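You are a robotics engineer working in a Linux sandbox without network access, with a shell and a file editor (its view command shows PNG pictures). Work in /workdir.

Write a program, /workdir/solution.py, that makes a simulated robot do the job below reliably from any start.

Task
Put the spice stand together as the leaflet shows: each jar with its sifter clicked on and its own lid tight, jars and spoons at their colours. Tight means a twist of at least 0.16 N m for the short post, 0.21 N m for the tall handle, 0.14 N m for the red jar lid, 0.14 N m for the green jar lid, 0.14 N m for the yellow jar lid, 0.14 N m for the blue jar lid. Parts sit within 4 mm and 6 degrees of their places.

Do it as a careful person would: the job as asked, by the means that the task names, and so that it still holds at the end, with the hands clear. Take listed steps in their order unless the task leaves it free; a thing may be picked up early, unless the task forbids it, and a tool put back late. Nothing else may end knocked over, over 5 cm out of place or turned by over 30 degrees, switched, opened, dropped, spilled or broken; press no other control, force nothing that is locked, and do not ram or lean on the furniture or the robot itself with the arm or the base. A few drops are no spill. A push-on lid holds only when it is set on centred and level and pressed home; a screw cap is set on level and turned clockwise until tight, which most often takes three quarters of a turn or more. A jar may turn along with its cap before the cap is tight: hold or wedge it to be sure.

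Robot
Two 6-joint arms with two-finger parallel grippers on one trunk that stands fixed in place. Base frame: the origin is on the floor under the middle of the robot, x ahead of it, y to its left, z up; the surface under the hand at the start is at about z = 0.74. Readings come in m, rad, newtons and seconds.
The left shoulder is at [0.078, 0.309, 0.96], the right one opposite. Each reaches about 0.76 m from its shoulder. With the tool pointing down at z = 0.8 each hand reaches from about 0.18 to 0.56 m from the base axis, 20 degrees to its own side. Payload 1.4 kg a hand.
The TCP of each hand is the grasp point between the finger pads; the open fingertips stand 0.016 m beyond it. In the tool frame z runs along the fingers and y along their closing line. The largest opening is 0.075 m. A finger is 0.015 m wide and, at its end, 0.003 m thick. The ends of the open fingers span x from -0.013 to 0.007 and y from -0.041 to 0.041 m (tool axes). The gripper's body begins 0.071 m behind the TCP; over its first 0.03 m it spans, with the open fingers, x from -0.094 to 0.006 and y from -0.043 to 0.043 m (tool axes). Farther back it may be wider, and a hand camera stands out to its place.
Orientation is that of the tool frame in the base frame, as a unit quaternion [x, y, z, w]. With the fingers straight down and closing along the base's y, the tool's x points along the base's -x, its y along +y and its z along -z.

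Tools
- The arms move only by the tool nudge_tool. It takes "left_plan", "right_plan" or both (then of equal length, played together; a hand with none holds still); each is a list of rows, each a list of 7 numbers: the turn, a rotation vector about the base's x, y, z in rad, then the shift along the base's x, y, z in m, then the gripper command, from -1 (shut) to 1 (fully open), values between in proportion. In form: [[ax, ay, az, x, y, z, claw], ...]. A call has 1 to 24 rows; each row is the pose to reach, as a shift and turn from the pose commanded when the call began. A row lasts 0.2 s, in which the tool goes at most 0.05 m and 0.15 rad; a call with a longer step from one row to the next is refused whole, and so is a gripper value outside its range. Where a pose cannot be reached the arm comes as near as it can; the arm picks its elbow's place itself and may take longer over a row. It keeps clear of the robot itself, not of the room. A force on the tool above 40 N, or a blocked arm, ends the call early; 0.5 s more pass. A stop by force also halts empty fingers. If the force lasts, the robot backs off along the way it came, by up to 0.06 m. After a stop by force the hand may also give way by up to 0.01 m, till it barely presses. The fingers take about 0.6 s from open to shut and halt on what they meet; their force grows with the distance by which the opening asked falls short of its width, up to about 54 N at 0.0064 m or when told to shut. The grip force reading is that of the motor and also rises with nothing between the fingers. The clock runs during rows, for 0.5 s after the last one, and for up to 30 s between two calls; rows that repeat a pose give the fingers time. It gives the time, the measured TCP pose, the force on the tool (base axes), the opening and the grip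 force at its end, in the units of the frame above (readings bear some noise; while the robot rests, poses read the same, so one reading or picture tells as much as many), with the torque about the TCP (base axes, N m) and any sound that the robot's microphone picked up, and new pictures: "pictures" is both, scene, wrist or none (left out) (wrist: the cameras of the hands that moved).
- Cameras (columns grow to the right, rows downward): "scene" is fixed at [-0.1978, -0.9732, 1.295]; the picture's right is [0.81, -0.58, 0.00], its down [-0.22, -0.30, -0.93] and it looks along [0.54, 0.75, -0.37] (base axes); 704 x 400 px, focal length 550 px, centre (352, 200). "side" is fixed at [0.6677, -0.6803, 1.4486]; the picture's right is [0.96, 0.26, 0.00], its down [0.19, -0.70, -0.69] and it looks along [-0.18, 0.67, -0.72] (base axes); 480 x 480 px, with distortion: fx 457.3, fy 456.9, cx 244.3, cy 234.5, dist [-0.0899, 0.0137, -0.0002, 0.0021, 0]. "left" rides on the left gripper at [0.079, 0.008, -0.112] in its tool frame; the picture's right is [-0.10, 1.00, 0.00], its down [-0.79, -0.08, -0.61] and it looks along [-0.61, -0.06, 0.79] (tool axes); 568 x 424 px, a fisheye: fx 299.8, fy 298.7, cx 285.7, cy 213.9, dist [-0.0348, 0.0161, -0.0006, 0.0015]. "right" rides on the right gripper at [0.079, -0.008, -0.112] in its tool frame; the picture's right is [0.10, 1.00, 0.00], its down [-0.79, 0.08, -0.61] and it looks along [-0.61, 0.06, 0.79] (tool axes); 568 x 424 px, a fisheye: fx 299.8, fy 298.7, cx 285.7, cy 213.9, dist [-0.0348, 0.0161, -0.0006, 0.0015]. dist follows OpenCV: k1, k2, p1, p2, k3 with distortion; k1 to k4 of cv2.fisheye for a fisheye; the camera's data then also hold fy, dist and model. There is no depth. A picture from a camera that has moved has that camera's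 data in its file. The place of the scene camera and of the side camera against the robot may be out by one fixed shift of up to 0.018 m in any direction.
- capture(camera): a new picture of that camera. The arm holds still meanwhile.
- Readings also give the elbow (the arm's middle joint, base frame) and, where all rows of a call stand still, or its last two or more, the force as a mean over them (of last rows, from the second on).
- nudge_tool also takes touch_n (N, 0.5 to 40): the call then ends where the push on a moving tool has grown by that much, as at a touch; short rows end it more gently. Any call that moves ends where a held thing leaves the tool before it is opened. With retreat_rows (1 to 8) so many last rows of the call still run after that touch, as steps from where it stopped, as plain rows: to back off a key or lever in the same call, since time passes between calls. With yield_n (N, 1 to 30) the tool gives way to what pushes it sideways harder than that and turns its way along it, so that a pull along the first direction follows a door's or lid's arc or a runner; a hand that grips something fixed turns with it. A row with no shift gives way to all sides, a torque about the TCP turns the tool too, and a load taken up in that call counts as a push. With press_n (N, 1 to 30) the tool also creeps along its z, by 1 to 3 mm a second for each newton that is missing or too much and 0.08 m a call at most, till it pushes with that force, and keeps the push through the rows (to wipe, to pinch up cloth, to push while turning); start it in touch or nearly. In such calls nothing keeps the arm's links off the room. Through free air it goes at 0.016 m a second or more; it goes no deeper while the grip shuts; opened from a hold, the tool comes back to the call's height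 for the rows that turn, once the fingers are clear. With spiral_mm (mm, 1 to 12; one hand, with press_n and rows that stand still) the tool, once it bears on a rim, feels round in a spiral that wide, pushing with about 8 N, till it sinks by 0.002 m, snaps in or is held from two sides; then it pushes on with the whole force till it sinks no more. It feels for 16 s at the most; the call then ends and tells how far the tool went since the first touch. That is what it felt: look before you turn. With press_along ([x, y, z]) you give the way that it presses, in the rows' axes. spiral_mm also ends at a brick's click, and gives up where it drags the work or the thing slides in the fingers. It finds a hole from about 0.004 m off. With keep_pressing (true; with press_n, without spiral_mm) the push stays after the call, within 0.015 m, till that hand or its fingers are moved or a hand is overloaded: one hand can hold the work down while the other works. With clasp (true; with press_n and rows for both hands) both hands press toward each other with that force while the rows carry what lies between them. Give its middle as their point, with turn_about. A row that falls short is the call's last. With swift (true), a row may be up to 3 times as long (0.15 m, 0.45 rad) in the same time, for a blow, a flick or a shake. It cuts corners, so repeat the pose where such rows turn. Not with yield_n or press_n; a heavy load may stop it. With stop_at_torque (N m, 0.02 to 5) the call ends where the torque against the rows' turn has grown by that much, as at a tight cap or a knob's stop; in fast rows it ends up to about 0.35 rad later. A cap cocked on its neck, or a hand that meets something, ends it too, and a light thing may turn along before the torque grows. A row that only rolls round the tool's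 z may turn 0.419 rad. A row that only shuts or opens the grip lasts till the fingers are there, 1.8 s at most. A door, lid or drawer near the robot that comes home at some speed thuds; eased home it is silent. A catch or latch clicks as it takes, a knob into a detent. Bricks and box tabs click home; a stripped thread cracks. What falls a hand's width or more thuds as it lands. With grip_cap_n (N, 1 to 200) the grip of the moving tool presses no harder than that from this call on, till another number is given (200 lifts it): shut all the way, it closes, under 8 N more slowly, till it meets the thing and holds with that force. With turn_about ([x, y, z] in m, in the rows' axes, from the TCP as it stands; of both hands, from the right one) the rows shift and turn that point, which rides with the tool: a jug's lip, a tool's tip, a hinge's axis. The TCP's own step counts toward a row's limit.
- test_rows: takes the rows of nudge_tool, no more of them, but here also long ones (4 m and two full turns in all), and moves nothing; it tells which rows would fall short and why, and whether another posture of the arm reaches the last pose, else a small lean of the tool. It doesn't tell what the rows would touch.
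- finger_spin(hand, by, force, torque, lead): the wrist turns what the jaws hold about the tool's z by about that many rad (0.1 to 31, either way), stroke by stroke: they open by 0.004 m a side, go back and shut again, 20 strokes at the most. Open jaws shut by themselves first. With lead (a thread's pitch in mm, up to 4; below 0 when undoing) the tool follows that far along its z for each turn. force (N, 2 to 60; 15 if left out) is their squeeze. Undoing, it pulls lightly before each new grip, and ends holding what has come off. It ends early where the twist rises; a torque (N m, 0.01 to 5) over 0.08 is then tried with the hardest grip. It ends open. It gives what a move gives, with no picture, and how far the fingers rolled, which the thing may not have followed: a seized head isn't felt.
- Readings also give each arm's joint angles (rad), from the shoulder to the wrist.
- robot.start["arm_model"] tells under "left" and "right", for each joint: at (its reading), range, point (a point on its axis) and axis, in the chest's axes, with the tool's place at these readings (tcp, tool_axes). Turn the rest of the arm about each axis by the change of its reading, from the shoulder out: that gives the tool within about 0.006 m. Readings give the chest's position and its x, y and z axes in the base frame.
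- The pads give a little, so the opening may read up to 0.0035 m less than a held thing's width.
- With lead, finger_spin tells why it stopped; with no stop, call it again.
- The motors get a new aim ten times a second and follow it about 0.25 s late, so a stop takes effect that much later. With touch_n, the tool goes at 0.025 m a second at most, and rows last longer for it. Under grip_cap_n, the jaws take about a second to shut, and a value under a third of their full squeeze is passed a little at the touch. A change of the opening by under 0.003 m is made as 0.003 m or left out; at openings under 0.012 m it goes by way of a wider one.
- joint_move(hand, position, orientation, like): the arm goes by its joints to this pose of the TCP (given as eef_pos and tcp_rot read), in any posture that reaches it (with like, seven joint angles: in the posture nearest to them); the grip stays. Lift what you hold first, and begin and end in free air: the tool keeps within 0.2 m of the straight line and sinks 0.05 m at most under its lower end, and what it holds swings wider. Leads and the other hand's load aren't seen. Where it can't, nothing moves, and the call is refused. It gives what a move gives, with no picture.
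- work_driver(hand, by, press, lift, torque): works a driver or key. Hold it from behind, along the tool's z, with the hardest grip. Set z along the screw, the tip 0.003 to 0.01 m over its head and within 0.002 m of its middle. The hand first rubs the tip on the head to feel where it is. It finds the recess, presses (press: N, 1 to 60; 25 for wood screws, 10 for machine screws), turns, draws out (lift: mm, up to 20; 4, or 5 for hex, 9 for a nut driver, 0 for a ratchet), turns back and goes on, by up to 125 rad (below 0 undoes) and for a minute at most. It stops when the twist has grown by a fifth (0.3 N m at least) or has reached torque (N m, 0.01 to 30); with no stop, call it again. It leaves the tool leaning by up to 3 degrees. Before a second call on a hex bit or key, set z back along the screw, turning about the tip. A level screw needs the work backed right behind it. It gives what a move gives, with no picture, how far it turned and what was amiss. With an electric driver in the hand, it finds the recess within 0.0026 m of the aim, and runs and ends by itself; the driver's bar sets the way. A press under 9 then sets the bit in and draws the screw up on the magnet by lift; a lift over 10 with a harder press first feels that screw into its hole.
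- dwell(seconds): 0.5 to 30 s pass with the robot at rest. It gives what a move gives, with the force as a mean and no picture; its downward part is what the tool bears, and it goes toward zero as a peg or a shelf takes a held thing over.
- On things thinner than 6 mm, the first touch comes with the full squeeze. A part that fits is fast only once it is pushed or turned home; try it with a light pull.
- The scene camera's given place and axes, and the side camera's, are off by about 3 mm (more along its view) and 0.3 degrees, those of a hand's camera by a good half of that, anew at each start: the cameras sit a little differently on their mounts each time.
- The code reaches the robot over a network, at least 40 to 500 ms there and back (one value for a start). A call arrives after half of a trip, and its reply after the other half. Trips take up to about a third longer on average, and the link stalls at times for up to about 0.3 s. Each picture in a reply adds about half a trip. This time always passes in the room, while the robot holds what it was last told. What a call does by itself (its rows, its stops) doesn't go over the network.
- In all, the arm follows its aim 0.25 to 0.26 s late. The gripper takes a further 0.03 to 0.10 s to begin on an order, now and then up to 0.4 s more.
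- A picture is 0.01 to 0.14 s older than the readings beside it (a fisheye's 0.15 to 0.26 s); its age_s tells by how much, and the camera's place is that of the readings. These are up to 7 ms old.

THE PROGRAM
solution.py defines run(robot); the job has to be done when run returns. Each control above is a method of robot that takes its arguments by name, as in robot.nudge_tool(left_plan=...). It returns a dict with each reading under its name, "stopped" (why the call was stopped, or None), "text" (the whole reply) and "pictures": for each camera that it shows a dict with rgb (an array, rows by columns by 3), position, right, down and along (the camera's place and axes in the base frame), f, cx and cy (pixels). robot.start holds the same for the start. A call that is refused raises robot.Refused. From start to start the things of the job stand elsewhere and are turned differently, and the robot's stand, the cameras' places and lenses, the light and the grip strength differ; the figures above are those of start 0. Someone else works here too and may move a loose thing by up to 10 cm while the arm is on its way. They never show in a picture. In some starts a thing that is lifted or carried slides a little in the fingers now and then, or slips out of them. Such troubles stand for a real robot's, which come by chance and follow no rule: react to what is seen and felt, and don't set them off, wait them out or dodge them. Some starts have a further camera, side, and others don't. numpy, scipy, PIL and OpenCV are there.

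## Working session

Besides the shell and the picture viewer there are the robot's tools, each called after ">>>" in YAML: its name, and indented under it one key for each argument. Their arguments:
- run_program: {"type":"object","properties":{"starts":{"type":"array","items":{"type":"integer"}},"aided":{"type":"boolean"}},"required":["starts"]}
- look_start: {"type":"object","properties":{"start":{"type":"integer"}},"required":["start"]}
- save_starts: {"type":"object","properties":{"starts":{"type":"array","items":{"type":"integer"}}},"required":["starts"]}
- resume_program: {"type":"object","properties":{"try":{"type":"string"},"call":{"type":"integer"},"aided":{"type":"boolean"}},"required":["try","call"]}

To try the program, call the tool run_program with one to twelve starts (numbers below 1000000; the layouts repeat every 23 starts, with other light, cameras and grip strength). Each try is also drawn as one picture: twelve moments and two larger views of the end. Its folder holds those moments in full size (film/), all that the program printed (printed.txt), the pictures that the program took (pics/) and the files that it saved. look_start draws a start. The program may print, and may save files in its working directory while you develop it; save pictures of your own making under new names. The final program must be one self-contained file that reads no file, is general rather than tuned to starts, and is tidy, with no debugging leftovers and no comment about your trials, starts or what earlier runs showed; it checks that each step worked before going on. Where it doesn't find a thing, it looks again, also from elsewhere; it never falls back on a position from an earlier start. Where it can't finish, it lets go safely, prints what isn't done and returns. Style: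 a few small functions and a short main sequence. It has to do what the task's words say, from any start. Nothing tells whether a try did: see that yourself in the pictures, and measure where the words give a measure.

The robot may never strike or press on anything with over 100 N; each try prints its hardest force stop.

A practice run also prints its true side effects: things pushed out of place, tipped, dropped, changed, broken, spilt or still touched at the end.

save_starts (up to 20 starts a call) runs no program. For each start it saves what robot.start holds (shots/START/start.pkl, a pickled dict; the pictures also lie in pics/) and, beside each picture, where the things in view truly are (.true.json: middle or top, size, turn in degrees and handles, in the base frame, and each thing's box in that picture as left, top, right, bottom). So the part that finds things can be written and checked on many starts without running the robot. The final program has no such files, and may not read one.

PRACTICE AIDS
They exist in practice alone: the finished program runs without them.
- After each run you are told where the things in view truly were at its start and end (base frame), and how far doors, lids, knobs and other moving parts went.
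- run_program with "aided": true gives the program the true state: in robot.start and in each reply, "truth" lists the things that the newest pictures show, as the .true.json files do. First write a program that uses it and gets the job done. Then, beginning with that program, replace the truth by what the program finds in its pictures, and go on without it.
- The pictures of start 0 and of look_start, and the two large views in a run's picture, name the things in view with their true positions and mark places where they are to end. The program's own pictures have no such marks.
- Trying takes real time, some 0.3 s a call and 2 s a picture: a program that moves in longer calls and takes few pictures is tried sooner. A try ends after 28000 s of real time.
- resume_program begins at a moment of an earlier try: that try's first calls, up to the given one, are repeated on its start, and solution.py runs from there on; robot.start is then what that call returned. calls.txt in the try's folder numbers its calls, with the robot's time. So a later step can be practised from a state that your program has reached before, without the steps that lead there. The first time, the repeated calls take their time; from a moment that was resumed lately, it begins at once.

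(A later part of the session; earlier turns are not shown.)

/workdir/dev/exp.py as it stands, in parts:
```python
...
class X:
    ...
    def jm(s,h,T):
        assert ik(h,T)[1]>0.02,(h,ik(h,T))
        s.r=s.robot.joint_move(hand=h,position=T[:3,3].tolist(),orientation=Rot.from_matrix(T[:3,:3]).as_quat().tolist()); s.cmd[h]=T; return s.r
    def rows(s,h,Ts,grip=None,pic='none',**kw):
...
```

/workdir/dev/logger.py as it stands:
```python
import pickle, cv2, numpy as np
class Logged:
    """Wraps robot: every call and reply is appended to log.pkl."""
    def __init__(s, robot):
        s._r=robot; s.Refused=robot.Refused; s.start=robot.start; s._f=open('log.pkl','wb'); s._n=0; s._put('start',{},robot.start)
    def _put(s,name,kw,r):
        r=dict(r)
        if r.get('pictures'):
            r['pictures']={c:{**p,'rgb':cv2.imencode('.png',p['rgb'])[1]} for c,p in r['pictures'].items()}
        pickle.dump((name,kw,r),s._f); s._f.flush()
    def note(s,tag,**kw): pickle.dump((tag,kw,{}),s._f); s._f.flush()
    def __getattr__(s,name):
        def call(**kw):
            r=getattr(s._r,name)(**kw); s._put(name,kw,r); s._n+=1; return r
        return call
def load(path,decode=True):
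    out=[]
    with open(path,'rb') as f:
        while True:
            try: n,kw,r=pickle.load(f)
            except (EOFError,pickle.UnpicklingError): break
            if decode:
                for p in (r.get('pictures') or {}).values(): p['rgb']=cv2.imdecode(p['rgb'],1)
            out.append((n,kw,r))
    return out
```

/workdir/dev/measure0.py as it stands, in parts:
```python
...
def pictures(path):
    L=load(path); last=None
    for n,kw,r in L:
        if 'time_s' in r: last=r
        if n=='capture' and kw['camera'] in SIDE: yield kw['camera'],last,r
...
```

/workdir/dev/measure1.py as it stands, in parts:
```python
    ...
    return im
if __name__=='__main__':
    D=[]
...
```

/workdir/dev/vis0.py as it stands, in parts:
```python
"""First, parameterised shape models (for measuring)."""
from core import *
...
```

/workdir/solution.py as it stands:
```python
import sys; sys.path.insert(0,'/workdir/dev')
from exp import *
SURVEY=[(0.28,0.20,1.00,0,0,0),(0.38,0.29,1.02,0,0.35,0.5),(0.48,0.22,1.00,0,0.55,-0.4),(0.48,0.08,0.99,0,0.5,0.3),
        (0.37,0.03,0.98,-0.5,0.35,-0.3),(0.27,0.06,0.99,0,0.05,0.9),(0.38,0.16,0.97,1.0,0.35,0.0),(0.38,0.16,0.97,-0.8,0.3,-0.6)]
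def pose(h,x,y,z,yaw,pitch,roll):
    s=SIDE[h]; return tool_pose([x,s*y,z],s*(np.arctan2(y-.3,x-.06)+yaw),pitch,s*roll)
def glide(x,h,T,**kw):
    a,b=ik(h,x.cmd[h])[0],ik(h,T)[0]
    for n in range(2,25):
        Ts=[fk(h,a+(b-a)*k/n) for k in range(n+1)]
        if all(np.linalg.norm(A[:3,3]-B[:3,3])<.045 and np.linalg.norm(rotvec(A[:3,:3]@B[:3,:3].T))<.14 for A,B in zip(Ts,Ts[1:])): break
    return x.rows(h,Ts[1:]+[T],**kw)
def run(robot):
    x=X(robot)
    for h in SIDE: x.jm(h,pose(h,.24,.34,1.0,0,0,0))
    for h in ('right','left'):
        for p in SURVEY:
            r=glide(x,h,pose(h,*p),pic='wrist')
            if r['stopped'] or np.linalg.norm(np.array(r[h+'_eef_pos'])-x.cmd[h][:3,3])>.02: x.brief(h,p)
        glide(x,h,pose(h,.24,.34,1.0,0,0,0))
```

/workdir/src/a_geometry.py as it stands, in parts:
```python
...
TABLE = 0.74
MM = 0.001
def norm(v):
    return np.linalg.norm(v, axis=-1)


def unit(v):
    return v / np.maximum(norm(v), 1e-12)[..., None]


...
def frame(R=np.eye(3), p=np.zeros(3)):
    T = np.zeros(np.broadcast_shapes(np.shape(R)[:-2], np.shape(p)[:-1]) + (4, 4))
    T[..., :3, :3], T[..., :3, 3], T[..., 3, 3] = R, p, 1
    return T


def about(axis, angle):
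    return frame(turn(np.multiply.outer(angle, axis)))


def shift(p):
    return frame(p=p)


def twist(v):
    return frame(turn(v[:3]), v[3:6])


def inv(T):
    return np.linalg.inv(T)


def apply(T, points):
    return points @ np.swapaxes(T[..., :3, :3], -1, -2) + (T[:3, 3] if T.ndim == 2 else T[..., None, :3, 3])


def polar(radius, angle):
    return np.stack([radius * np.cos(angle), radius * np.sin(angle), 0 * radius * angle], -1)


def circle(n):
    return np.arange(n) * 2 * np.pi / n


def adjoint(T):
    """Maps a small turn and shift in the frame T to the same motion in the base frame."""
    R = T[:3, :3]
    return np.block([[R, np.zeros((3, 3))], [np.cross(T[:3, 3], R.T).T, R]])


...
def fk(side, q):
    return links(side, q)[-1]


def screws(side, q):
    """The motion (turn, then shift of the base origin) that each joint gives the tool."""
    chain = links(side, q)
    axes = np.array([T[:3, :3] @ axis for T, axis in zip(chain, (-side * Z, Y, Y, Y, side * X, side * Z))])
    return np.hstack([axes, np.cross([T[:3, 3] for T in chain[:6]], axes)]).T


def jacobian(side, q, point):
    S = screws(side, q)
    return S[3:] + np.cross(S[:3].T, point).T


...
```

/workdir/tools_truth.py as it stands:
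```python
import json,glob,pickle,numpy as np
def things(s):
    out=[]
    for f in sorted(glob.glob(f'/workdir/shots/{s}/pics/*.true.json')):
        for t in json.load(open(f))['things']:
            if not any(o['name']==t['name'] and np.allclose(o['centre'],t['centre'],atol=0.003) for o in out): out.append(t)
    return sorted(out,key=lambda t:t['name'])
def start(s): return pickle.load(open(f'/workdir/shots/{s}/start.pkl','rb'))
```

View /workdir/pics/a.png

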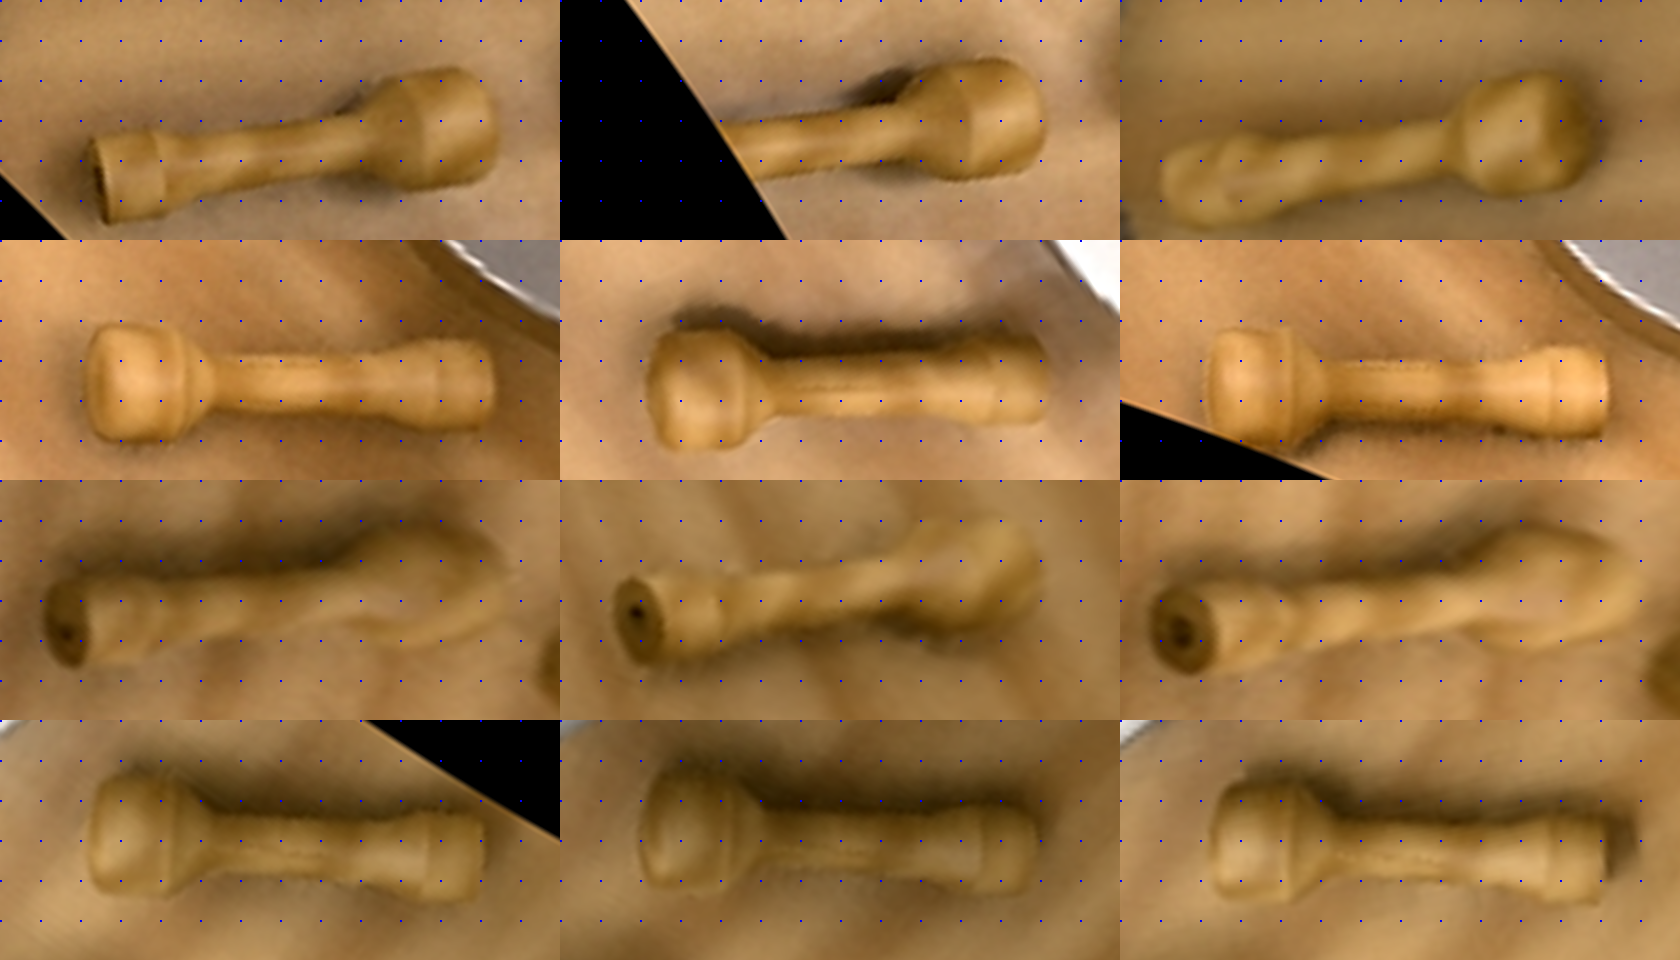

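```bash
cd /workdir
sed -i '/^from scipy.optimize import least_squares$/d' src/a_geometry.py
cat > src/b_parts.py <<'E'


# ---------------------------------------------------------------- the parts

COLOURS = ("green", "yellow", "blue", "red")
SHADES = COLOURS + ("white", "wood", "any")
BASE_TOP, POST_TOP, PLATE_TOP, SOCKET_TOP, JAR_TOP = 15 * MM, 42 * MM, 8 * MM, 22 * MM, 91 * MM
HOLE_RADIUS = 24.5 * MM
HOLES = dict(zip(COLOURS, polar(50 * MM, circle(4) + np.pi / 4)))
SOCKETS = dict(zip(COLOURS, polar(67 * MM, circle(4))))
SPOONS = {"green": (105, 14.5), "yellow": (100, 12), "blue": (96, 9.5), "red": (112, 18)}


def profiles(kind, colour):
    """A part as turned solids: where each stands, and its corners as (radius, height, shade of the next face)."""
    here = np.eye(4)
    if kind == "base":
        return [(here, [(0, 0, None), (82, 0, None), (82, 15, "white"), (0, 15, None)]),
                (here, [(0, 15, None), (3, 15, "any"), (3, 28, "any"), (0, 28, None)])]
    if kind == "post":
        return [(here, [(0, 0, "wood"), (13.5, 0, "wood"), (13.5, 42, "wood"), (0, 42, None)]),
                (here, [(0, 42, None), (3, 42, "white"), (3, 60, "white"), (0, 60, None)])]
    if kind == "handle":
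        corners = [(0, 0), (11, 0), (11, 14), (7.5, 27), (7.3, 65), (15, 77), (15, 91), (11, 97), (0, 97)]
        return [(here, [(r, z, "wood") for r, z in corners])]
    if kind == "plate":
        solids = [(here, [(0, 0, None), (82, 0, "white"), (82, 8, "white"), (0, 8, None)])]
        for c in COLOURS:
            solids += [(shift(HOLES[c]), [(31, 8, None), (30, 8, c), (25.3, 8, None), (24.5, 8, None)]),
                       (shift(SOCKETS[c]), [(11, 8, None), (9.7, 8, c), (9.7, 22, c), (0, 22, None)])]
        return solids
    if kind == "jar":
        return [(here, [(0, 0, None), (23, 0, None), (23, 19, colour), (23, 25, "white"), (23, 50, colour),
                        (23, 61, None), (23, 69, None), (18, 76, None), (18, 91, None), (0, 91, None)]),
                (here, [(13.5, 80, None), (13.5, 80.8, "any"), (0, 80.8, None)])]
    if kind == "spoon":
        length, r = SPOONS[colour]
        bowl = [(r * np.sin(a), -r * np.cos(a), colour) for a in np.linspace(0, np.pi / 2, 4)] + [(0, 0, None)]
        return [(here, [(0, 0, colour), (5, 0, colour), (5, 66, None), (4, 78, None), (0, 78, None)]),
                (shift([4.5 * MM, 0, (length - r) * MM]) @ about(Y, np.pi / 2), bowl)]
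    r, h, shade = {"sifter": (18.5, 8.7, "white"), "lid": (22.8, 20.6, colour), "coaster": (40, 12, "wood")}[kind]
    return [(here, [(0, 0, shade), (r, 0, shade), (r, h, shade), (0, h, None)])]


class Shape:
    """The edges that a part can show, and the cylinders that it fills."""

    def __init__(self, kind, colour):
        rims, flanks, rods = [], [], []
        for T, corners in profiles(kind, colour):
            rz = np.array([c[:2] for c in corners], float) * MM
            run = unit(np.diff(rz, axis=0))
            normal = run[:, ::-1] * [1, -1]
            for k, (_, _, shade) in enumerate(corners[:-1]):
                (r0, z0), (r1, z1) = rz[k], rz[k + 1]
                if z1 > z0:
                    rods.append([*apply(T, z0 * Z), *T[:3, 2], z1 - z0, max(r0, r1), min(r0, r1)])
                if shade is None:
                    continue
                count = int(np.ceil((z1 - z0) / (4 * MM)))
                for r, z in rz[k] + np.outer(np.arange(count) + 0.5, rz[k + 1] - rz[k]) / max(count, 1):
                    flanks += [[*apply(T, z * Z), *T[:3, 2], r, *normal[k], s, SHADES.index(shade)] for s in (1, -1)]
                for end, other in ((k, k - 1), (k + 1, k + 1)):
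                    if rz[end, 0] == 0 or not 0 <= other < len(run):
                        continue
                    inward = run[k] * (k - other)
                    painted = corners[other][2] != shade
                    if painted or inward @ normal[other] < 0:
                        out = polar(1, circle(max(12, int(rz[end, 0] / (0.7 * MM))))) @ T[:3, :3].T
                        P, own, next_to, into = (out * a + T[:3, 2] * b for a, b in
                                                 (rz[end], normal[k], normal[other], inward))
                        rims.append(np.c_[P + T[:3, 3], np.cross(out, T[:3, 2]), into,
                                          np.full(len(out), SHADES.index(shade)), own, next_to,
                                          np.full(len(out), painted)])
        self.rims, self.flanks, self.rods = np.vstack(rims), np.array(flanks), np.array(rods)

    def outline(self, eye):
        """Rows of point, tangent, inward direction and shade for the edges that face this eye."""
        sight = unit(eye - self.rims[:, :3])
        own, other = (sight * self.rims[:, 10:13]).sum(1), (sight * self.rims[:, 13:16]).sum(1)
        rims = self.rims[(own > 0.12) & ((other < 0) | (self.rims[:, 16] > 0)), :10]
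        centre, axis = self.flanks[:, :3], self.flanks[:, 3:6]
        r, nr, nz, sign, shade = self.flanks[:, 6:].T[..., None]
        height = ((eye - centre) * axis).sum(1)[:, None]
        toward = eye - centre - height * axis
        cos = (r - nz / nr * height) / np.maximum(norm(toward), 1e-6)[:, None]
        out = unit(toward) * cos + np.cross(axis, unit(toward)) * sign * np.sqrt(np.maximum(1 - cos ** 2, 0))
        flanks = np.c_[centre + r * out, nr * axis - nz * out, -nr * out - nz * axis, shade]
        return np.vstack([rims, flanks[np.abs(cos[:, 0]) < 0.9]])


class Part:
    """One thing of the job. Its frame has z along its axis and the origin at its foot."""

    def __init__(self, kind, colour=None):
        self.kind, self.colour = kind, colour
        self.name = f"{colour} {kind}" if colour else kind
        self.shape = Shape(kind, colour)
        rods = self.shape.rods
        ends = np.vstack([rods[:, :3], rods[:, :3] + rods[:, 3:6] * rods[:, 6:7]])
        self.height = SPOONS[colour][0] * MM if kind == "spoon" else ends[:, 2].max()
        self.radius = rods[:, 7].max()
        self.round = kind not in ("plate", "spoon")
        self.parent, self.local, self.slot = None, np.eye(4), None
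        self.done, self.misses = False, 0

    @property
    def pose(self):
        return self.parent.pose @ self.local

    @property
    def middle(self):
        return apply(self.pose, self.height / 2 * Z)

    @property
    def lying(self):
        return self.pose[2, 2] < 0.7

    def rest(self, lying=None):
        """Its pose when it rests on a surface with its middle over the origin."""
        if not (self.kind in ("post", "handle", "spoon") if lying is None else lying):
            return np.eye(4)
        if self.kind == "spoon":
            length, r = SPOONS[self.colour]
            foot, slope = 5 * MM, (r - 9.5) / (length - r)
        else:
            foot, slope = {"post": (13.5 * MM, 0), "handle": (11 * MM, 0.052)}[self.kind]
        return shift([self.height / 2, 0, foot]) @ about(Y, slope - np.pi / 2)

    def rods(self, pose=None):
        pose = self.pose if pose is None else pose
        rods = self.shape.rods
        return np.c_[apply(pose, rods[:, :3]), rods[:, 3:6] @ pose[:3, :3].T, rods[:, 6:]]

    def distance(self, points):
        """How far the points keep from this part."""
        local = apply(inv(self.pose), points)
        nearest = np.full(points.shape[:-1], np.inf)
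        for k, rod in enumerate(self.shape.rods):
            along = (local - rod[:3]) @ rod[3:6]
            side = np.sqrt(np.maximum(((local - rod[:3]) ** 2).sum(-1) - along ** 2, 0)) - rod[7]
            if self.kind == "plate" and k == 0:
                side = np.maximum(side, HOLE_RADIUS - norm(np.abs(local[..., :2]) - HOLES["green"][:2]))
            end = np.abs(along - rod[6] / 2) - rod[6] / 2
            outside = np.hypot(np.maximum(side, 0), np.maximum(end, 0))
            nearest = np.minimum(nearest, outside + np.minimum(np.maximum(side, end), 0))
        return nearest


# ---------------------------------------------------------------- the hand

def finger_balls():
    """One finger as balls (x, y, z, radius), its pad lying in the plane y = 0."""
    levels, width, thick = (-62, -52, -45, -35, -20, 0, 16), (102, 102, 78, 57, 39, 20, 6), (26, 26, 20, 16, 10, 6, 3)
    balls = []
    for z in (14.5, 11, 6.5, 1, -6, -14, -23, -33, -44, -58):
        r, far = np.interp(z, levels, thick) / 2, np.interp(z, levels, width)
        balls += [(x, r, z, r) for x in np.linspace(6 - r, r - far, 3 if z > 5 else 4 if z > -10 else 5)]
    return np.array(balls) * MM


FINGER = finger_balls()
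BODY = np.array([(x, y, -78, 15) for x in (-6, -31, -57, -82) for y in (-31, 0, 31)]
                + [(-44, 0, z, 35) for z in (-108, -140)]) * MM


def hand_balls(side, gap):
    """Fingers, body and, last, the camera on its stick, as balls in the tool frame."""
    finger = FINGER + [0, gap / 2, 0, 0]
    camera = [(x, 8 * side, -122, 7) for x in (0, 14, 28, 42, 56, 70)] + [(87, 9 * side, -122, 19)]
    return np.vstack([finger, finger * [1, -1, 1, 1], BODY, np.array(camera) * MM])
E
cat > src/c_vision.py <<'E'


# ---------------------------------------------------------------- pictures

def soft(x):
    return np.clip(0.5 + x, 0, 1)


def shade_maps(rgb):
    """How well each pixel fits each of the SHADES, from 0 to 255."""
    r, g, b = cv2.split(np.log(cv2.GaussianBlur(rgb.astype(np.float32), (0, 0), 0.8) + 8))
    warm, deep, lit = r - g, g - b, soft((np.maximum(np.maximum(r, g), b) - 3.7) / 0.4)
    maps = [soft((0.11 - warm) / 0.1) * soft((deep - 0.3) / 0.15),
            soft((deep - 2.5 * warm - 0.25) / 0.3) * soft((warm - 0.06) / 0.1),
            soft((-0.15 - deep) / 0.25),
            soft((warm - 0.62) / 0.2),
            soft((0.17 - np.abs(warm)) / 0.1) * soft((0.28 - np.abs(deep)) / 0.15),
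            soft((0.2 - np.abs(warm - 0.34)) / 0.08) * soft((deep - 0.33) / 0.15),
            np.ones_like(lit)]
    return (np.dstack(maps) * lit[..., None] * 255).astype(np.uint8)


def lab(rgb):
    return cv2.cvtColor(rgb.astype(np.float32) / 255, cv2.COLOR_RGB2Lab) * np.float32([0.7, 1, 1])


def edge_maps(rgb):
    """Edge direction as a vector of the doubled angle, no longer than 127: one coarse map and one fine."""
    picture = cv2.GaussianBlur(lab(rgb), (0, 0), 0.8)
    gx, gy = (cv2.Sobel(picture, cv2.CV_32F, dx, 1 - dx, scale=1 / 8) for dx in (1, 0))
    edges = np.dstack([(gx * gx - gy * gy).sum(2), 2 * (gx * gy).sum(2)])
    edges *= 127 / (norm(edges)[..., None] + 3.0)
    return [cv2.GaussianBlur(edges, (0, 0), blur).astype(np.int8) for blur in (2.5, 0.7)]


def hidden(points, eye, rods):
    """Which points have one of the cylinders between them and the eye."""
    reach = norm(eye - points)[:, None]
    sight = (eye - points) / reach
    offset = points[:, None] - rods[:, :3]
    along, climb = (offset * rods[:, 3:6]).sum(-1), sight @ rods[:, 3:6].T + 1e-9
    enter, leave = np.sort([(0.4 * MM - along) / climb, (rods[:, 6] - 0.4 * MM - along) / climb], axis=0)
    enter, leave = np.maximum(enter, 0), np.minimum(leave, reach)
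    slope = (offset * sight[:, None]).sum(-1) - along * climb
    t = np.clip(-slope / (1 - climb ** 2 + 1e-9), enter, leave)
    miss = (offset ** 2).sum(-1) - along ** 2 + 2 * t * slope + t * t * (1 - climb ** 2)
    return ((leave > enter) & (miss < (rods[:, 8] - 0.5 * MM) ** 2)).any(1)


class View:
    """A picture of a hand's camera, with the arm as it stood."""

    def __init__(self, arm, picture):
        self.arm, self.q, self.lean, self.gap = arm, arm.q, arm.lean, arm.gap
        axes = Rotation.from_matrix(np.transpose([picture[k] for k in ("right", "down", "along")])).as_matrix()
        self.mount = inv(fk(arm.side, self.q)) @ frame(axes, picture["position"])
        self.focal = np.array([picture["f"], picture["fy"]])
        self.centre = np.array([picture["cx"], picture["cy"]]) - 0.5
        self.lens = [*picture["dist"][::-1], 1]
        self.rgb = picture["rgb"]
        self.size = np.array(self.rgb.shape[1::-1])
        self.shades, self.edges = shade_maps(self.rgb), edge_maps(self.rgb)
        self.place()

    def place(self):
        """Puts the camera where the arm's present calibration has it."""
        self.tool = fk(self.arm.side, self.q + self.arm.slack(self.q, self.lean) @ self.arm.error[:24])
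        self.pose = self.tool @ self.mount @ twist(self.arm.error[24:])

    def pixels(self, points):
        seen = (points - self.pose[:3, 3]) @ self.pose[:3, :3]
        r = norm(seen[..., :2]) + 1e-12
        angle = np.minimum(np.arctan2(r, seen[..., 2]), 1.5)
        return seen[..., :2] * (angle * np.polyval(self.lens, angle ** 2) / r)[..., None] * self.focal + self.centre

    def rays(self, pixels):
        flat, angles = (pixels - self.centre) / self.focal, np.linspace(0, 1.5, 300)
        angle = np.interp(norm(flat), angles * np.polyval(self.lens, angles ** 2), angles)
        return np.c_[unit(flat) * np.sin(angle)[:, None], np.cos(angle)]

    def shows(self, points, rods=()):
        """Which points lie in the picture with neither the hand nor one of the cylinders in front."""
        pixels, eye = self.pixels(points), self.pose[:3, 3]
        ok = ((pixels > 6) & (pixels < self.size - 7)).all(-1) & (norm((pixels - self.centre) / self.focal) < 0.97)
        balls = hand_balls(self.arm.side, self.gap)[:-7]
        centres, sight = apply(self.tool, balls[:, :3]) - eye, points[ok] - eye
        along = np.minimum(unit(sight) @ centres.T, norm(sight)[:, None])
        miss = (centres ** 2).sum(1) - 2 * along * (unit(sight) @ centres.T) + along ** 2
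        ok[ok] = ~(miss < (balls[:, 3] * 1.15 + 1.5 * MM) ** 2).any(1)
        if len(rods) and ok.any():
            ok[ok] = ~hidden(points[ok], eye, rods)
        return ok


class Outline:
    """The edge points of a part, at a supposed pose, as one view would show them."""

    def __init__(self, view, part, pose, others, most=110):
        rows = part.shape.outline(apply(inv(pose), view.pose[:3, 3]))
        shown = view.shows(apply(pose, rows[:, :3]), np.vstack([part.rods(pose), others]))
        self.view, self.share = view, shown.mean()
        rows = rows[shown]
        rows = rows[np.linspace(0, len(rows) - 1, min(most, len(rows))).astype(int)]
        points = apply(pose, rows[:, :3])
        self.pixels, self.shade = view.pixels(points), rows[:, 9].astype(int)
        moves = np.stack([view.pixels(points + 1e-5 * axis) - self.pixels for axis in pose[:3, :3].T], -1) * 1e5
        tangent, inward = (np.einsum("mij,mj->mi", moves, rows[:, k:k + 3]) for k in (3, 6))
        normal = unit(tangent[:, ::-1] * [1, -1])
        self.normal = normal * -np.sign((normal * inward).sum(1))[:, None]
        self.slope = np.concatenate([np.cross(rows[:, None, :3], moves), moves], -1)

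    def __len__(self):
        return len(self.pixels)

    def match(self, steps, level):
        """For each small motion of the part, the summed evidence of edges with the right shade inside."""
        def index(pixels):
            at = np.clip(pixels + 0.5, 0, self.view.size - 1).astype(int)
            return at[..., 1], at[..., 0]
        pixels = self.pixels + (steps @ self.slope.reshape(-1, 6).T).reshape(len(steps), -1, 2)
        nx, ny = self.normal.T
        edge = self.view.edges[level][index(pixels)]
        inside = self.view.shades[(*index(pixels - (3, 2.2)[level] * self.normal), self.shade)]
        along = edge[..., 0] * (nx * nx - ny * ny) + edge[..., 1] * (2 * nx * ny)
        return ((along + 15) * inside).sum(1) / (142 * 255)

    def edges(self, reach=3.0):
        """How far out each edge truly lies (pixels), and which of them were found."""
        steps = np.arange(-reach - 1, reach + 1.1, 0.5)
        grid = (self.pixels[:, None] + self.normal[:, None] * steps[:, None]).astype(np.float32)
        cut = lab(np.clip(cv2.remap(self.view.rgb.astype(np.float32), grid, None, cv2.INTER_CUBIC), 0, 255))
        cut = cv2.GaussianBlur(cut, (7, 1), 1.2)
        rise = norm(cut[:, 2:] - cut[:, :-2])
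        before, peak, after = rise[:, :-2], rise[:, 1:-1], rise[:, 2:]
        at = np.clip(grid[:, 2:-2] - 2.2 * self.normal[:, None] + 0.5, 0, self.view.size - 1).astype(int)
        good = (peak >= before) & (peak >= after) & (peak > 1.0)
        good &= self.view.shades[at[..., 1], at[..., 0], self.shade[:, None]] > 100
        best = (good * np.sqrt(peak) * np.exp(-(steps[2:-2] / reach) ** 2)).argmax(1)
        a, b, c, found = (x[np.arange(len(best)), best] for x in (before, peak, after, good))
        return steps[2:-2][best] + 0.25 * (a - c) / np.minimum(a - 2 * b + c, -1e-6), found


def best_step(outlines, spread, tries=500):
    """The small motion, among those that the covariance allows, that best lays the outlines on the edges."""
    values, vectors = np.linalg.eigh(spread)
    root = vectors * np.sqrt(np.maximum(values, 0))
    total = sum(map(len, outlines))
    swing = np.sqrt(sum(((o.slope @ root) ** 2).sum((0, 1)) for o in outlines) / total) + 1e-6
    random, best = np.random.default_rng(0), np.zeros((1, 6))
    for level, pixels, keep in ((0, 99, 8), (0, 3, 6), (1, 1.5, 4), (1, 0.6, 1)):
        if pixels < 1 or swing.max() > pixels / 3 * (pixels < 99) + 3 * (pixels == 99):
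            count = tries if pixels == 99 else tries // 3
            noise = random.normal(size=(count, 6)) * np.minimum(pixels / swing, 1.3 if pixels == 99 else 0.7)
            best = np.vstack([best, best[np.arange(count) % len(best)] + noise])
            score = sum(o.match(best @ root.T, level) for o in outlines)
            order = np.argsort(0.006 * total * (best ** 2).sum(1) - score)[:keep]
            best, evidence = best[order], score[order[0]]
    return root @ best[0], evidence
E
cat > src/d_scene.py <<'E'


# ---------------------------------------------------------------- what the robot knows

DEG = np.pi / 180
ARM_SPREAD = np.r_[np.array([0.5, 0.7, 0.7, 1.3, 1.4, 3]) * DEG,      # joint offsets
                   np.array([0, 1, 1, 5, 5, 0]) * DEG,                # sag per metre of lever
                   np.array([0.15, 0.1, 0.1, 0.15, 0.2, 0.3]) * DEG,  # backlash
                   np.array([0.1, 0.1, 0.1, 0.2, 0.2, 0.25]) * DEG,   # what differs from posture to posture
                   np.full(3, 0.25 * DEG), np.full(3, 1.5 * MM)]      # the camera on its mount
CLUES = {"base": ("white", 15, 45), "plate": ("white", 18, 45), "lid": (None, 20, 14), "sifter": ("white", 9, 11),
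         "jar": (None, 55, 16), "spoon": (None, 10, 12), "handle": ("wood", 13, 14), "post": ("wood", 13, 11)}
GRID = np.stack(np.meshgrid(np.arange(0.1, 0.9, 0.004), np.arange(-0.6, 0.6, 0.004), [0], indexing="ij"), -1)[:, :, 0]


def sigma(tilt, yaw, slide, height):
    return np.array([tilt * DEG, tilt * DEG, yaw * DEG, slide * MM, slide * MM, height * MM])


class Table:
    parent, slot = None, slice(0, 6)

    def __init__(self):
        self.local = shift([0.5, 0, TABLE])

    @property
    def pose(self):
        return self.local

    def spot(self, xy, yaw=0.0):
        """The pose on the table top under this point."""
        return self.pose @ shift([*(xy[:2] - self.pose[:2, 3]), 0]) @ about(Z, yaw)


class Scene:
    """The arms' calibration and the poses of all parts, kept by one Kalman filter."""

    def __init__(self, arms):
        self.arms, self.table = arms, Table()
        self.base, self.plate, self.post, self.handle = (Part(k) for k in ("base", "plate", "post", "handle"))
        self.jars, self.lids, self.spoons = ([Part(k, c) for c in COLOURS] for k in ("jar", "lid", "spoon"))
        self.sifters = [Part("sifter") for _ in COLOURS]
        self.all = [self.base, self.plate, *self.lids, *self.sifters, *self.jars, *self.spoons, self.handle, self.post]
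        for k, arm in enumerate(arms):
            arm.slot = slice(6 + 30 * k, 36 + 30 * k)
        for k, part in enumerate(self.all):
            part.slot = slice(66 + 6 * k, 72 + 6 * k)
        self.spread = np.diag(np.r_[sigma(0.05, 0, 0, 2), ARM_SPREAD, ARM_SPREAD, np.zeros(6 * len(self.all))] ** 2)

    @property
    def known(self):
        return [part for part in self.all if part.parent]

    def put(self, part, pose, parent, doubt, at=None):
        """Says where a part is and what it rests on or is held by."""
        part.parent, part.local, part.misses = parent, inv(parent.pose) @ pose, 0
        self.spread[part.slot] = self.spread[:, part.slot] = 0
        self.loosen(part, doubt, at)

    def loosen(self, part, doubt, at=None):
        """Allows for a motion of the part, given in the frame at."""
        root = adjoint(inv(part.pose) @ (shift(part.middle) if at is None else at)) * doubt
        self.spread[part.slot, part.slot] += root @ root.T

    def influence(self, thing):
        """How the filter's state moves a part or a hand, in the base frame."""
        S = np.zeros((6, len(self.spread)))
        if thing in self.arms:
            S[:, thing.slot][:, :24] = screws(thing.side, thing.q) @ thing.slack(thing.q, thing.lean)
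        elif thing:
            S = self.influence(thing.parent)
            S[:, thing.slot] = adjoint(thing.pose)
        return S

    def seen_from(self, view, part):
        """How the filter's state moves a part against the camera, in the part's frame."""
        S, arm = self.influence(part), view.arm
        S[:, arm.slot] -= np.c_[screws(arm.side, view.q) @ arm.slack(view.q, view.lean), adjoint(view.pose)]
        S = adjoint(inv(part.pose)) @ S
        S[2] *= not part.round
        return S

    def correct(self, H, miss, noise):
        gain = np.linalg.solve(H @ self.spread @ H.T + noise, H @ self.spread).T
        step = gain @ miss
        self.spread -= gain @ H @ self.spread
        self.spread = (self.spread + self.spread.T) / 2
        for arm in self.arms:
            arm.error = arm.error + step[arm.slot]
        for thing in self.known + [self.table]:
            thing.local = thing.local @ twist(step[thing.slot])

    def rods(self, but=None):
        return np.vstack([np.zeros((0, 9))] + [part.rods() for part in self.known if part is not but])

    def measure(self, view, part):
        """Fits one part to a picture. Gives the share of its edges that were found, or None if it is out of sight."""
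        S, others = self.seen_from(view, part), self.rods(but=part)
        spread, step = S @ self.spread @ S.T, np.zeros(6)
        for narrow in (1, 0.2, 0):
            outline = Outline(view, part, part.pose @ twist(step), others)
            if len(outline) < 14:
                return None
            if narrow:
                step = step + best_step([outline], spread * narrow)[0]
        offset, found = outline.edges()
        J = np.einsum("mi,mij->mj", outline.normal, outline.slope)
        miss, sight = offset + J @ step, apply(inv(part.pose), view.pose[:3, 3])
        scale = view.focal[0] / norm(sight) * MM
        shared = np.c_[np.full(len(J), 0.3 + 0.12 * scale), 0.25 * outline.normal, 0.003 * J[:, 3:] @ sight,
                       J @ adjoint(shift(part.height / 2 * Z)) * sigma(0.25, 0.2, 0.12, 0.12)]
        model, trust = J @ spread @ J.T + shared @ shared.T, found * 1.0
        for width in (2.0, 1.2, 0.9, 0.9):
            noise = (0.6 + 0.15 * scale) ** 2 / (trust + 1e-6)
            left = noise * np.linalg.solve(model + np.diag(noise), miss)
            trust = found / (1 + (left / width / (0.8 + 0.15 * scale)) ** 2) ** 2
        support = (trust > 0.3).mean()
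        if support >= 0.5:
            self.correct(J @ S, miss, shared @ shared.T + np.diag(noise))
            view.place()
        return support

    def absorb(self, view, first=None):
        """Takes in all that a picture shows. Gives, for each part in sight, the share of its edges found."""
        arm = view.arm
        fade, local = arm.fade(view.q), np.arange(arm.slot.start + 18, arm.slot.start + 24)
        self.spread[local] *= fade
        self.spread[:, local] *= fade
        self.spread[local, local] += ARM_SPREAD[18:24] ** 2 * (1.1 - fade ** 2)
        arm.error[18:24] *= fade
        arm.seen_at = view.q
        view.place()
        support = {}
        for part in sorted(self.known, key=lambda p: (p.kind in ("post", "handle", "jar"), p is first)):
            if norm(part.middle - view.pose[:3, 3]) < 0.5:
                share = self.measure(view, part)
                if share is not None:
                    support[part] = share
        return support

    def calibrate(self, views):
        """Finds the joints' offsets from spots that several pictures show alike."""
        sift, features, pairs = cv2.SIFT_create(500, contrastThreshold=0.03), [], []
        for view in views:
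            grey = cv2.cvtColor(view.rgb, cv2.COLOR_RGB2GRAY)
            bright = cv2.erode((cv2.blur(grey, (7, 7)) > 60).astype(np.uint8), np.ones((5, 5)))
            bright[int(0.75 * len(grey)):] = 0
            spots, looks = sift.detectAndCompute(grey, bright)
            if len(spots) > 10:
                rays = view.rays(np.array([s.pt for s in spots]) - 0.25)
                pairs += [(views.index(view), k, *rays[a.queryIdx], *others[a.trainIdx])
                          for k, others, their in features for a, b in cv2.BFMatcher().knnMatch(looks, their, 2)
                          if a.distance < 0.7 * b.distance]
                features.append((views.index(view), rays, looks))
        pairs = np.array(pairs)
        scale = np.tile(ARM_SPREAD * (np.arange(30) // 6 != 3), 2)
        free = np.flatnonzero(scale)

        def misses(x):
            for arm, error in zip(self.arms, (np.eye(60)[:, free] @ x * scale).reshape(2, 30)):
                arm.error = error
            for view in views:
                view.place()
            A, B = np.array([view.pose for view in views])[pairs[:, :2].T.astype(int)]
            a, b = (np.einsum("nij,nj->ni", T[:, :3, :3], pairs[:, k:k + 3]) for T, k in ((A, 2), (B, 5)))
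            line = unit(A[:, :3, 3] - B[:, :3, 3])
            return (np.cross(a, b) * line).sum(1) / np.hypot(norm(np.cross(line, a)), norm(np.cross(line, b)))

        x = np.zeros(len(free))
        for width in (0.06, 0.03, 0.015, 0.008, 0.005, 0.004):
            miss = misses(x)
            J = np.transpose([(misses(x + 0.01 * step) - miss) * 100 for step in np.eye(len(x))])
            weight = 1 / (1 + (miss / width) ** 2) ** 2
            weight *= 60 / weight.sum() / 0.003 ** 2
            spread = np.linalg.inv(J.T * weight @ J + np.eye(len(x)))
            x = x - spread @ (J.T * weight @ miss + x)
        misses(x)
        self.spread[np.ix_(free + 6, free + 6)] = spread * np.outer(scale[free], scale[free])

    def clues(self, part, views, count):
        """The likeliest places for a loose part, from a top view of its shade over all pictures."""
        shade, height, size = CLUES[part.kind]
        points = GRID + (self.table.pose[2, 3] + height * MM) * Z
        total, seen = np.zeros((2, *GRID.shape[:2]), np.float32)
        for view in views:
            picture = view.shades[..., SHADES.index(shade or part.colour)].astype(np.float32) / 255
            if shade == "wood":
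                picture = cv2.erode(picture, np.ones((9, 9))) * norm(view.edges[1].astype(np.float32)) / 127
            pixels = view.pixels(points).astype(np.float32)
            weight = (norm(points - view.pose[:3, 3]) / 0.3) ** -3 * (pixels[..., 1] < 0.62 * view.size[1])
            weight *= cv2.remap(view.shades[..., -1], pixels, None, cv2.INTER_LINEAR) > 200
            total += weight * cv2.remap(picture, pixels, None, cv2.INTER_LINEAR)
            seen += weight
        top = total / (seen + 0.1)
        heat = cv2.GaussianBlur(top, (0, 0), size / 4) - 0.8 * cv2.GaussianBlur(top, (0, 0), size / 1.8)
        for other in self.known:
            if other.kind != "plate":
                heat[other.distance(GRID + other.middle[2] * Z) < 0.004] = -1
        places = []
        for _ in range(count):
            places.append(GRID.reshape(-1, 3)[heat.argmax()])
            heat[norm(GRID - places[-1]) < 2.2 * size * MM] = -1
        return places

    def rate(self, part, pose, views, doubt):
        """Moves a supposed pose onto the edges of several pictures. Gives the evidence and the better pose."""
        others = self.rods(but=part)
        outlines = [Outline(view, part, pose, others, 40) for view in views]
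        outlines = [o for o in outlines if len(o) > 8]
        if not outlines:
            return 0.0, pose
        root = adjoint(inv(pose) @ shift(apply(pose, part.height / 2 * Z))) * doubt
        root[2] *= not part.round
        step, evidence = best_step(outlines, root @ root.T)
        return evidence / (sum(map(len, outlines)) + 25), pose @ twist(step)

    def find(self, part, views):
        """Searches the pictures for a loose part."""
        turned = part.kind in ("plate", "post", "handle", "spoon")
        lift = shift(12 * MM * Z * (part.kind == "plate"))
        slide = {"spoon": 18, "jar": 14, "handle": 16, "plate": 14, "base": 12}.get(part.kind, 8)
        found = []
        for place in self.clues(part, views, {"base": 3, "plate": 4, "post": 8, "handle": 8}.get(part.kind, 5)):
            point = self.table.spot(place)[:3, 3] + 0.02 * Z
            near = sorted((v for v in views if v.shows(point[None], self.rods(but=part))[0]),
                          key=lambda v: norm(v.pose[:3, 3] - point))[:5]
            for yaw in circle(12 if turned else 1):
                pose = self.table.spot(place, yaw) @ lift @ part.rest()
                found.append((*self.rate(part, pose, near[:3], sigma(0, 10, slide, 0)), near))
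        for doubt, keep in ((sigma(0, 6, 6, 0), 10), (sigma(0, 3, 2, 0), 5), (sigma(0, 1, 1, 0), 3)):
            doubt = doubt + sigma(3, 0, 0, 2) * (part.kind == "plate")
            found = sorted(found, key=lambda f: -f[0])[:keep]
            found = [(*self.rate(part, self.settled(part, pose), near, doubt), near) for _, pose, near in found]
        found.sort(key=lambda f: -f[0])
        self.found = found
        evidence, pose, _ = found[0]
        self.put(part, self.settled(part, pose), self.table,
                 sigma(4, 3, 3, 3) if part.kind == "plate" else sigma(0.2, 4, 3, 0.2))
        return evidence

    def settled(self, part, pose):
        """The nearest pose in which a loose part rests on the table."""
        if part.kind == "plate":
            return pose
        axis = pose[:3, 2]
        return self.table.spot(apply(pose, part.height / 2 * Z), np.arctan2(-axis[1], -axis[0])) @ part.rest()
E
cat > src/e_arm.py <<'E'


class Arm:
    parent = None

    def __init__(self, robot, hand):
        self.robot, self.hand, self.side = robot, hand, 1 if hand == "left" else -1
        self.error, self.lean, self.seen_at, self.q = np.zeros(30), np.zeros(6), np.full(6, 9.0), None

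    def read(self, reply):
        q = np.delete(reply[self.hand + "_joint angles"], 2)
        point = fk(self.side, q)[:3, 3]
        J = jacobian(self.side, q, point)
        q = q + J.T @ np.linalg.solve(J @ J.T + 0.15 ** 2 * np.eye(3), reply[self.hand + "_eef_pos"] - point)
        if self.q is not None:
            self.lean = np.clip(self.lean + (q - self.q) / 0.004, -1, 1)
        self.q, self.gap = q, reply[self.hand + "_finger_gap"]

    def fade(self, q):
        return np.exp(-norm(q - self.seen_at) / 0.4)

    def slack(self, q, lean):
        lever = jacobian(self.side, q, apply(fk(self.side, q), np.array([-0.04, 0, -0.1])))[2]
        return np.hstack([np.eye(6), np.diag(lever), np.diag(lean), np.eye(6) * self.fade(q)])

    @property
    def pose(self):
        return fk(self.side, self.q + self.slack(self.q, self.lean) @ self.error[:24])
E
cat > build.py <<'E'
import glob,sys
text=''.join(open(f).read() for f in sorted(glob.glob('/workdir/src/[a-z]_*.py')))
open('/workdir/dev/sol.py','w').write(text)
if len(sys.argv)>1:
    open('/workdir/solution.py','w').write(text+('' if sys.argv[1]=='final' else '\n\n'+open('/workdir/dev/hook.py').read()+'\n'+open(sys.argv[1]).read()))
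E
cat > dev/t_find.py <<'E'
import sys,time; sys.path[:0]=['/workdir/dev','/workdir']
from sol import *
from logger import load
from tools_truth import things
cv2.setNumThreads(1)
NAME={'spice stand base':'base','holder plate':'plate','paprika spice jar':'red jar','sage spice jar':'green jar','mustard spice jar':'yellow jar','allspice spice jar':'blue jar','short post':'post','tall handle':'handle','white sifter':'sifter'}
def short(n): return NAME.get(n,n.replace('measuring ','').replace('jar lid','lid'))
def views_of(path):
    arms=[Arm(None,h) for h in ('left','right')]; sc=Scene(arms); V=[]
    for n,k,r in load(path):
        if 'left_eef_pos' in r:
            for a in arms: a.read(r)
        if n!='start':
            for a in arms:
                if a.hand in (r.get('pictures') or {}): V.append(View(a,r['pictures'][a.hand]))
    return sc,V
def draw(sc,v,zoom=2,sup={}):
    im=cv2.resize(v.rgb[...,::-1],None,fx=zoom,fy=zoom,interpolation=cv2.INTER_CUBIC)
    for p in sc.known:
        o=Outline(v,p,p.pose,sc.rods(but=p))
        if not len(o): continue
        off,f=o.edges()
        for u,g in zip(o.pixels,f&(abs(off)<1.3)): cv2.circle(im,tuple(((u+.5)*zoom*8-4).astype(int).tolist()),8,(255,255,0) if g else (255,0,255),-1,shift=3)
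        if p in sup: cv2.putText(im,'%.2f'%sup[p],tuple((o.pixels.mean(0)*zoom).astype(int).tolist()),0,.4,(0,0,0),1)
    return im
def errs(sc,th):
    out={}
    for t in th:
        ps=[p for p in sc.known if p.name==short(t['name'])]
        if ps: p=min(ps,key=lambda p:norm(p.middle-t['centre'])); out[p]=(p.middle-t['centre'])*1000
    return out
if __name__=='__main__':
  for st in map(int,sys.argv[1:]):
    t0=time.time(); sc,V=views_of(f'/workdir/runs/009_start{st}/log.pkl'); sc.calibrate(V); t1=time.time(); ev={}
    def go(parts):
        for p in parts:
            e=sc.find(p,V); alt=[f[0] for f in sc.found if norm(f[1][:3,3]-p.pose[:3,3])>.02]; ev[p]=(e,max(alt+[0]))
        return [sc.absorb(v) for v in V]
    go(sc.all[:14]); t2=time.time(); S=go(sc.all[14:]); E=errs(sc,things(st))
    print(st,'t %.1f %.1f %.1f'%(t1-t0,t2-t1,time.time()-t2),' '.join('%s %.2f/%.2f s%.2f%s'%(p.name[0]+p.kind[:3],*ev[p],np.median([s[p] for s in S if p in s] or [0]),'' if p not in E else ' OFF%.0f'%norm(E[p]) if norm(E[p])>9 else '') for p in sc.all),'| err',np.median([norm(e) for e in E.values()]).round(1))
    cv2.imwrite(f'/workdir/pics/f{st}.png',np.vstack([np.hstack([draw(sc,V[i],1.7,S[i])[:400] for i in r]) for r in ((1,3),(4,5),(8,14))]))
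E
python3 build.py; python3 dev/t_find.py 0
```

```text
0 t 3.0 4.6 6.8 bbas 0.60/0.21 s0.94 ppla 0.10/0.00 s0.12 OFF409 glid 0.69/0.17 s1.00 ylid 0.43/0.19 s0.98 blid 0.69/0.16 s1.00 rlid 0.75/0.22 s1.00 ssif 0.75/0.74 s0.87 ssif 0.74/0.74 s0.93 ssif 0.74/0.42 s0.89 ssif 0.42/0.32 s0.70 gjar 0.41/0.16 s0.71 yjar 0.36/0.13 s0.60 bjar 0.38/0.18 s0.63 rjar 0.26/0.20 s0.39 gspo 0.70/0.00 s0.88 yspo 0.64/0.00 s0.83 bspo 0.66/0.00 s0.85 rspo 0.71/0.00 s0.91 hhan 0.57/0.52 s0.66 ppos 0.30/0.26 s0.45 | err 6.8
```

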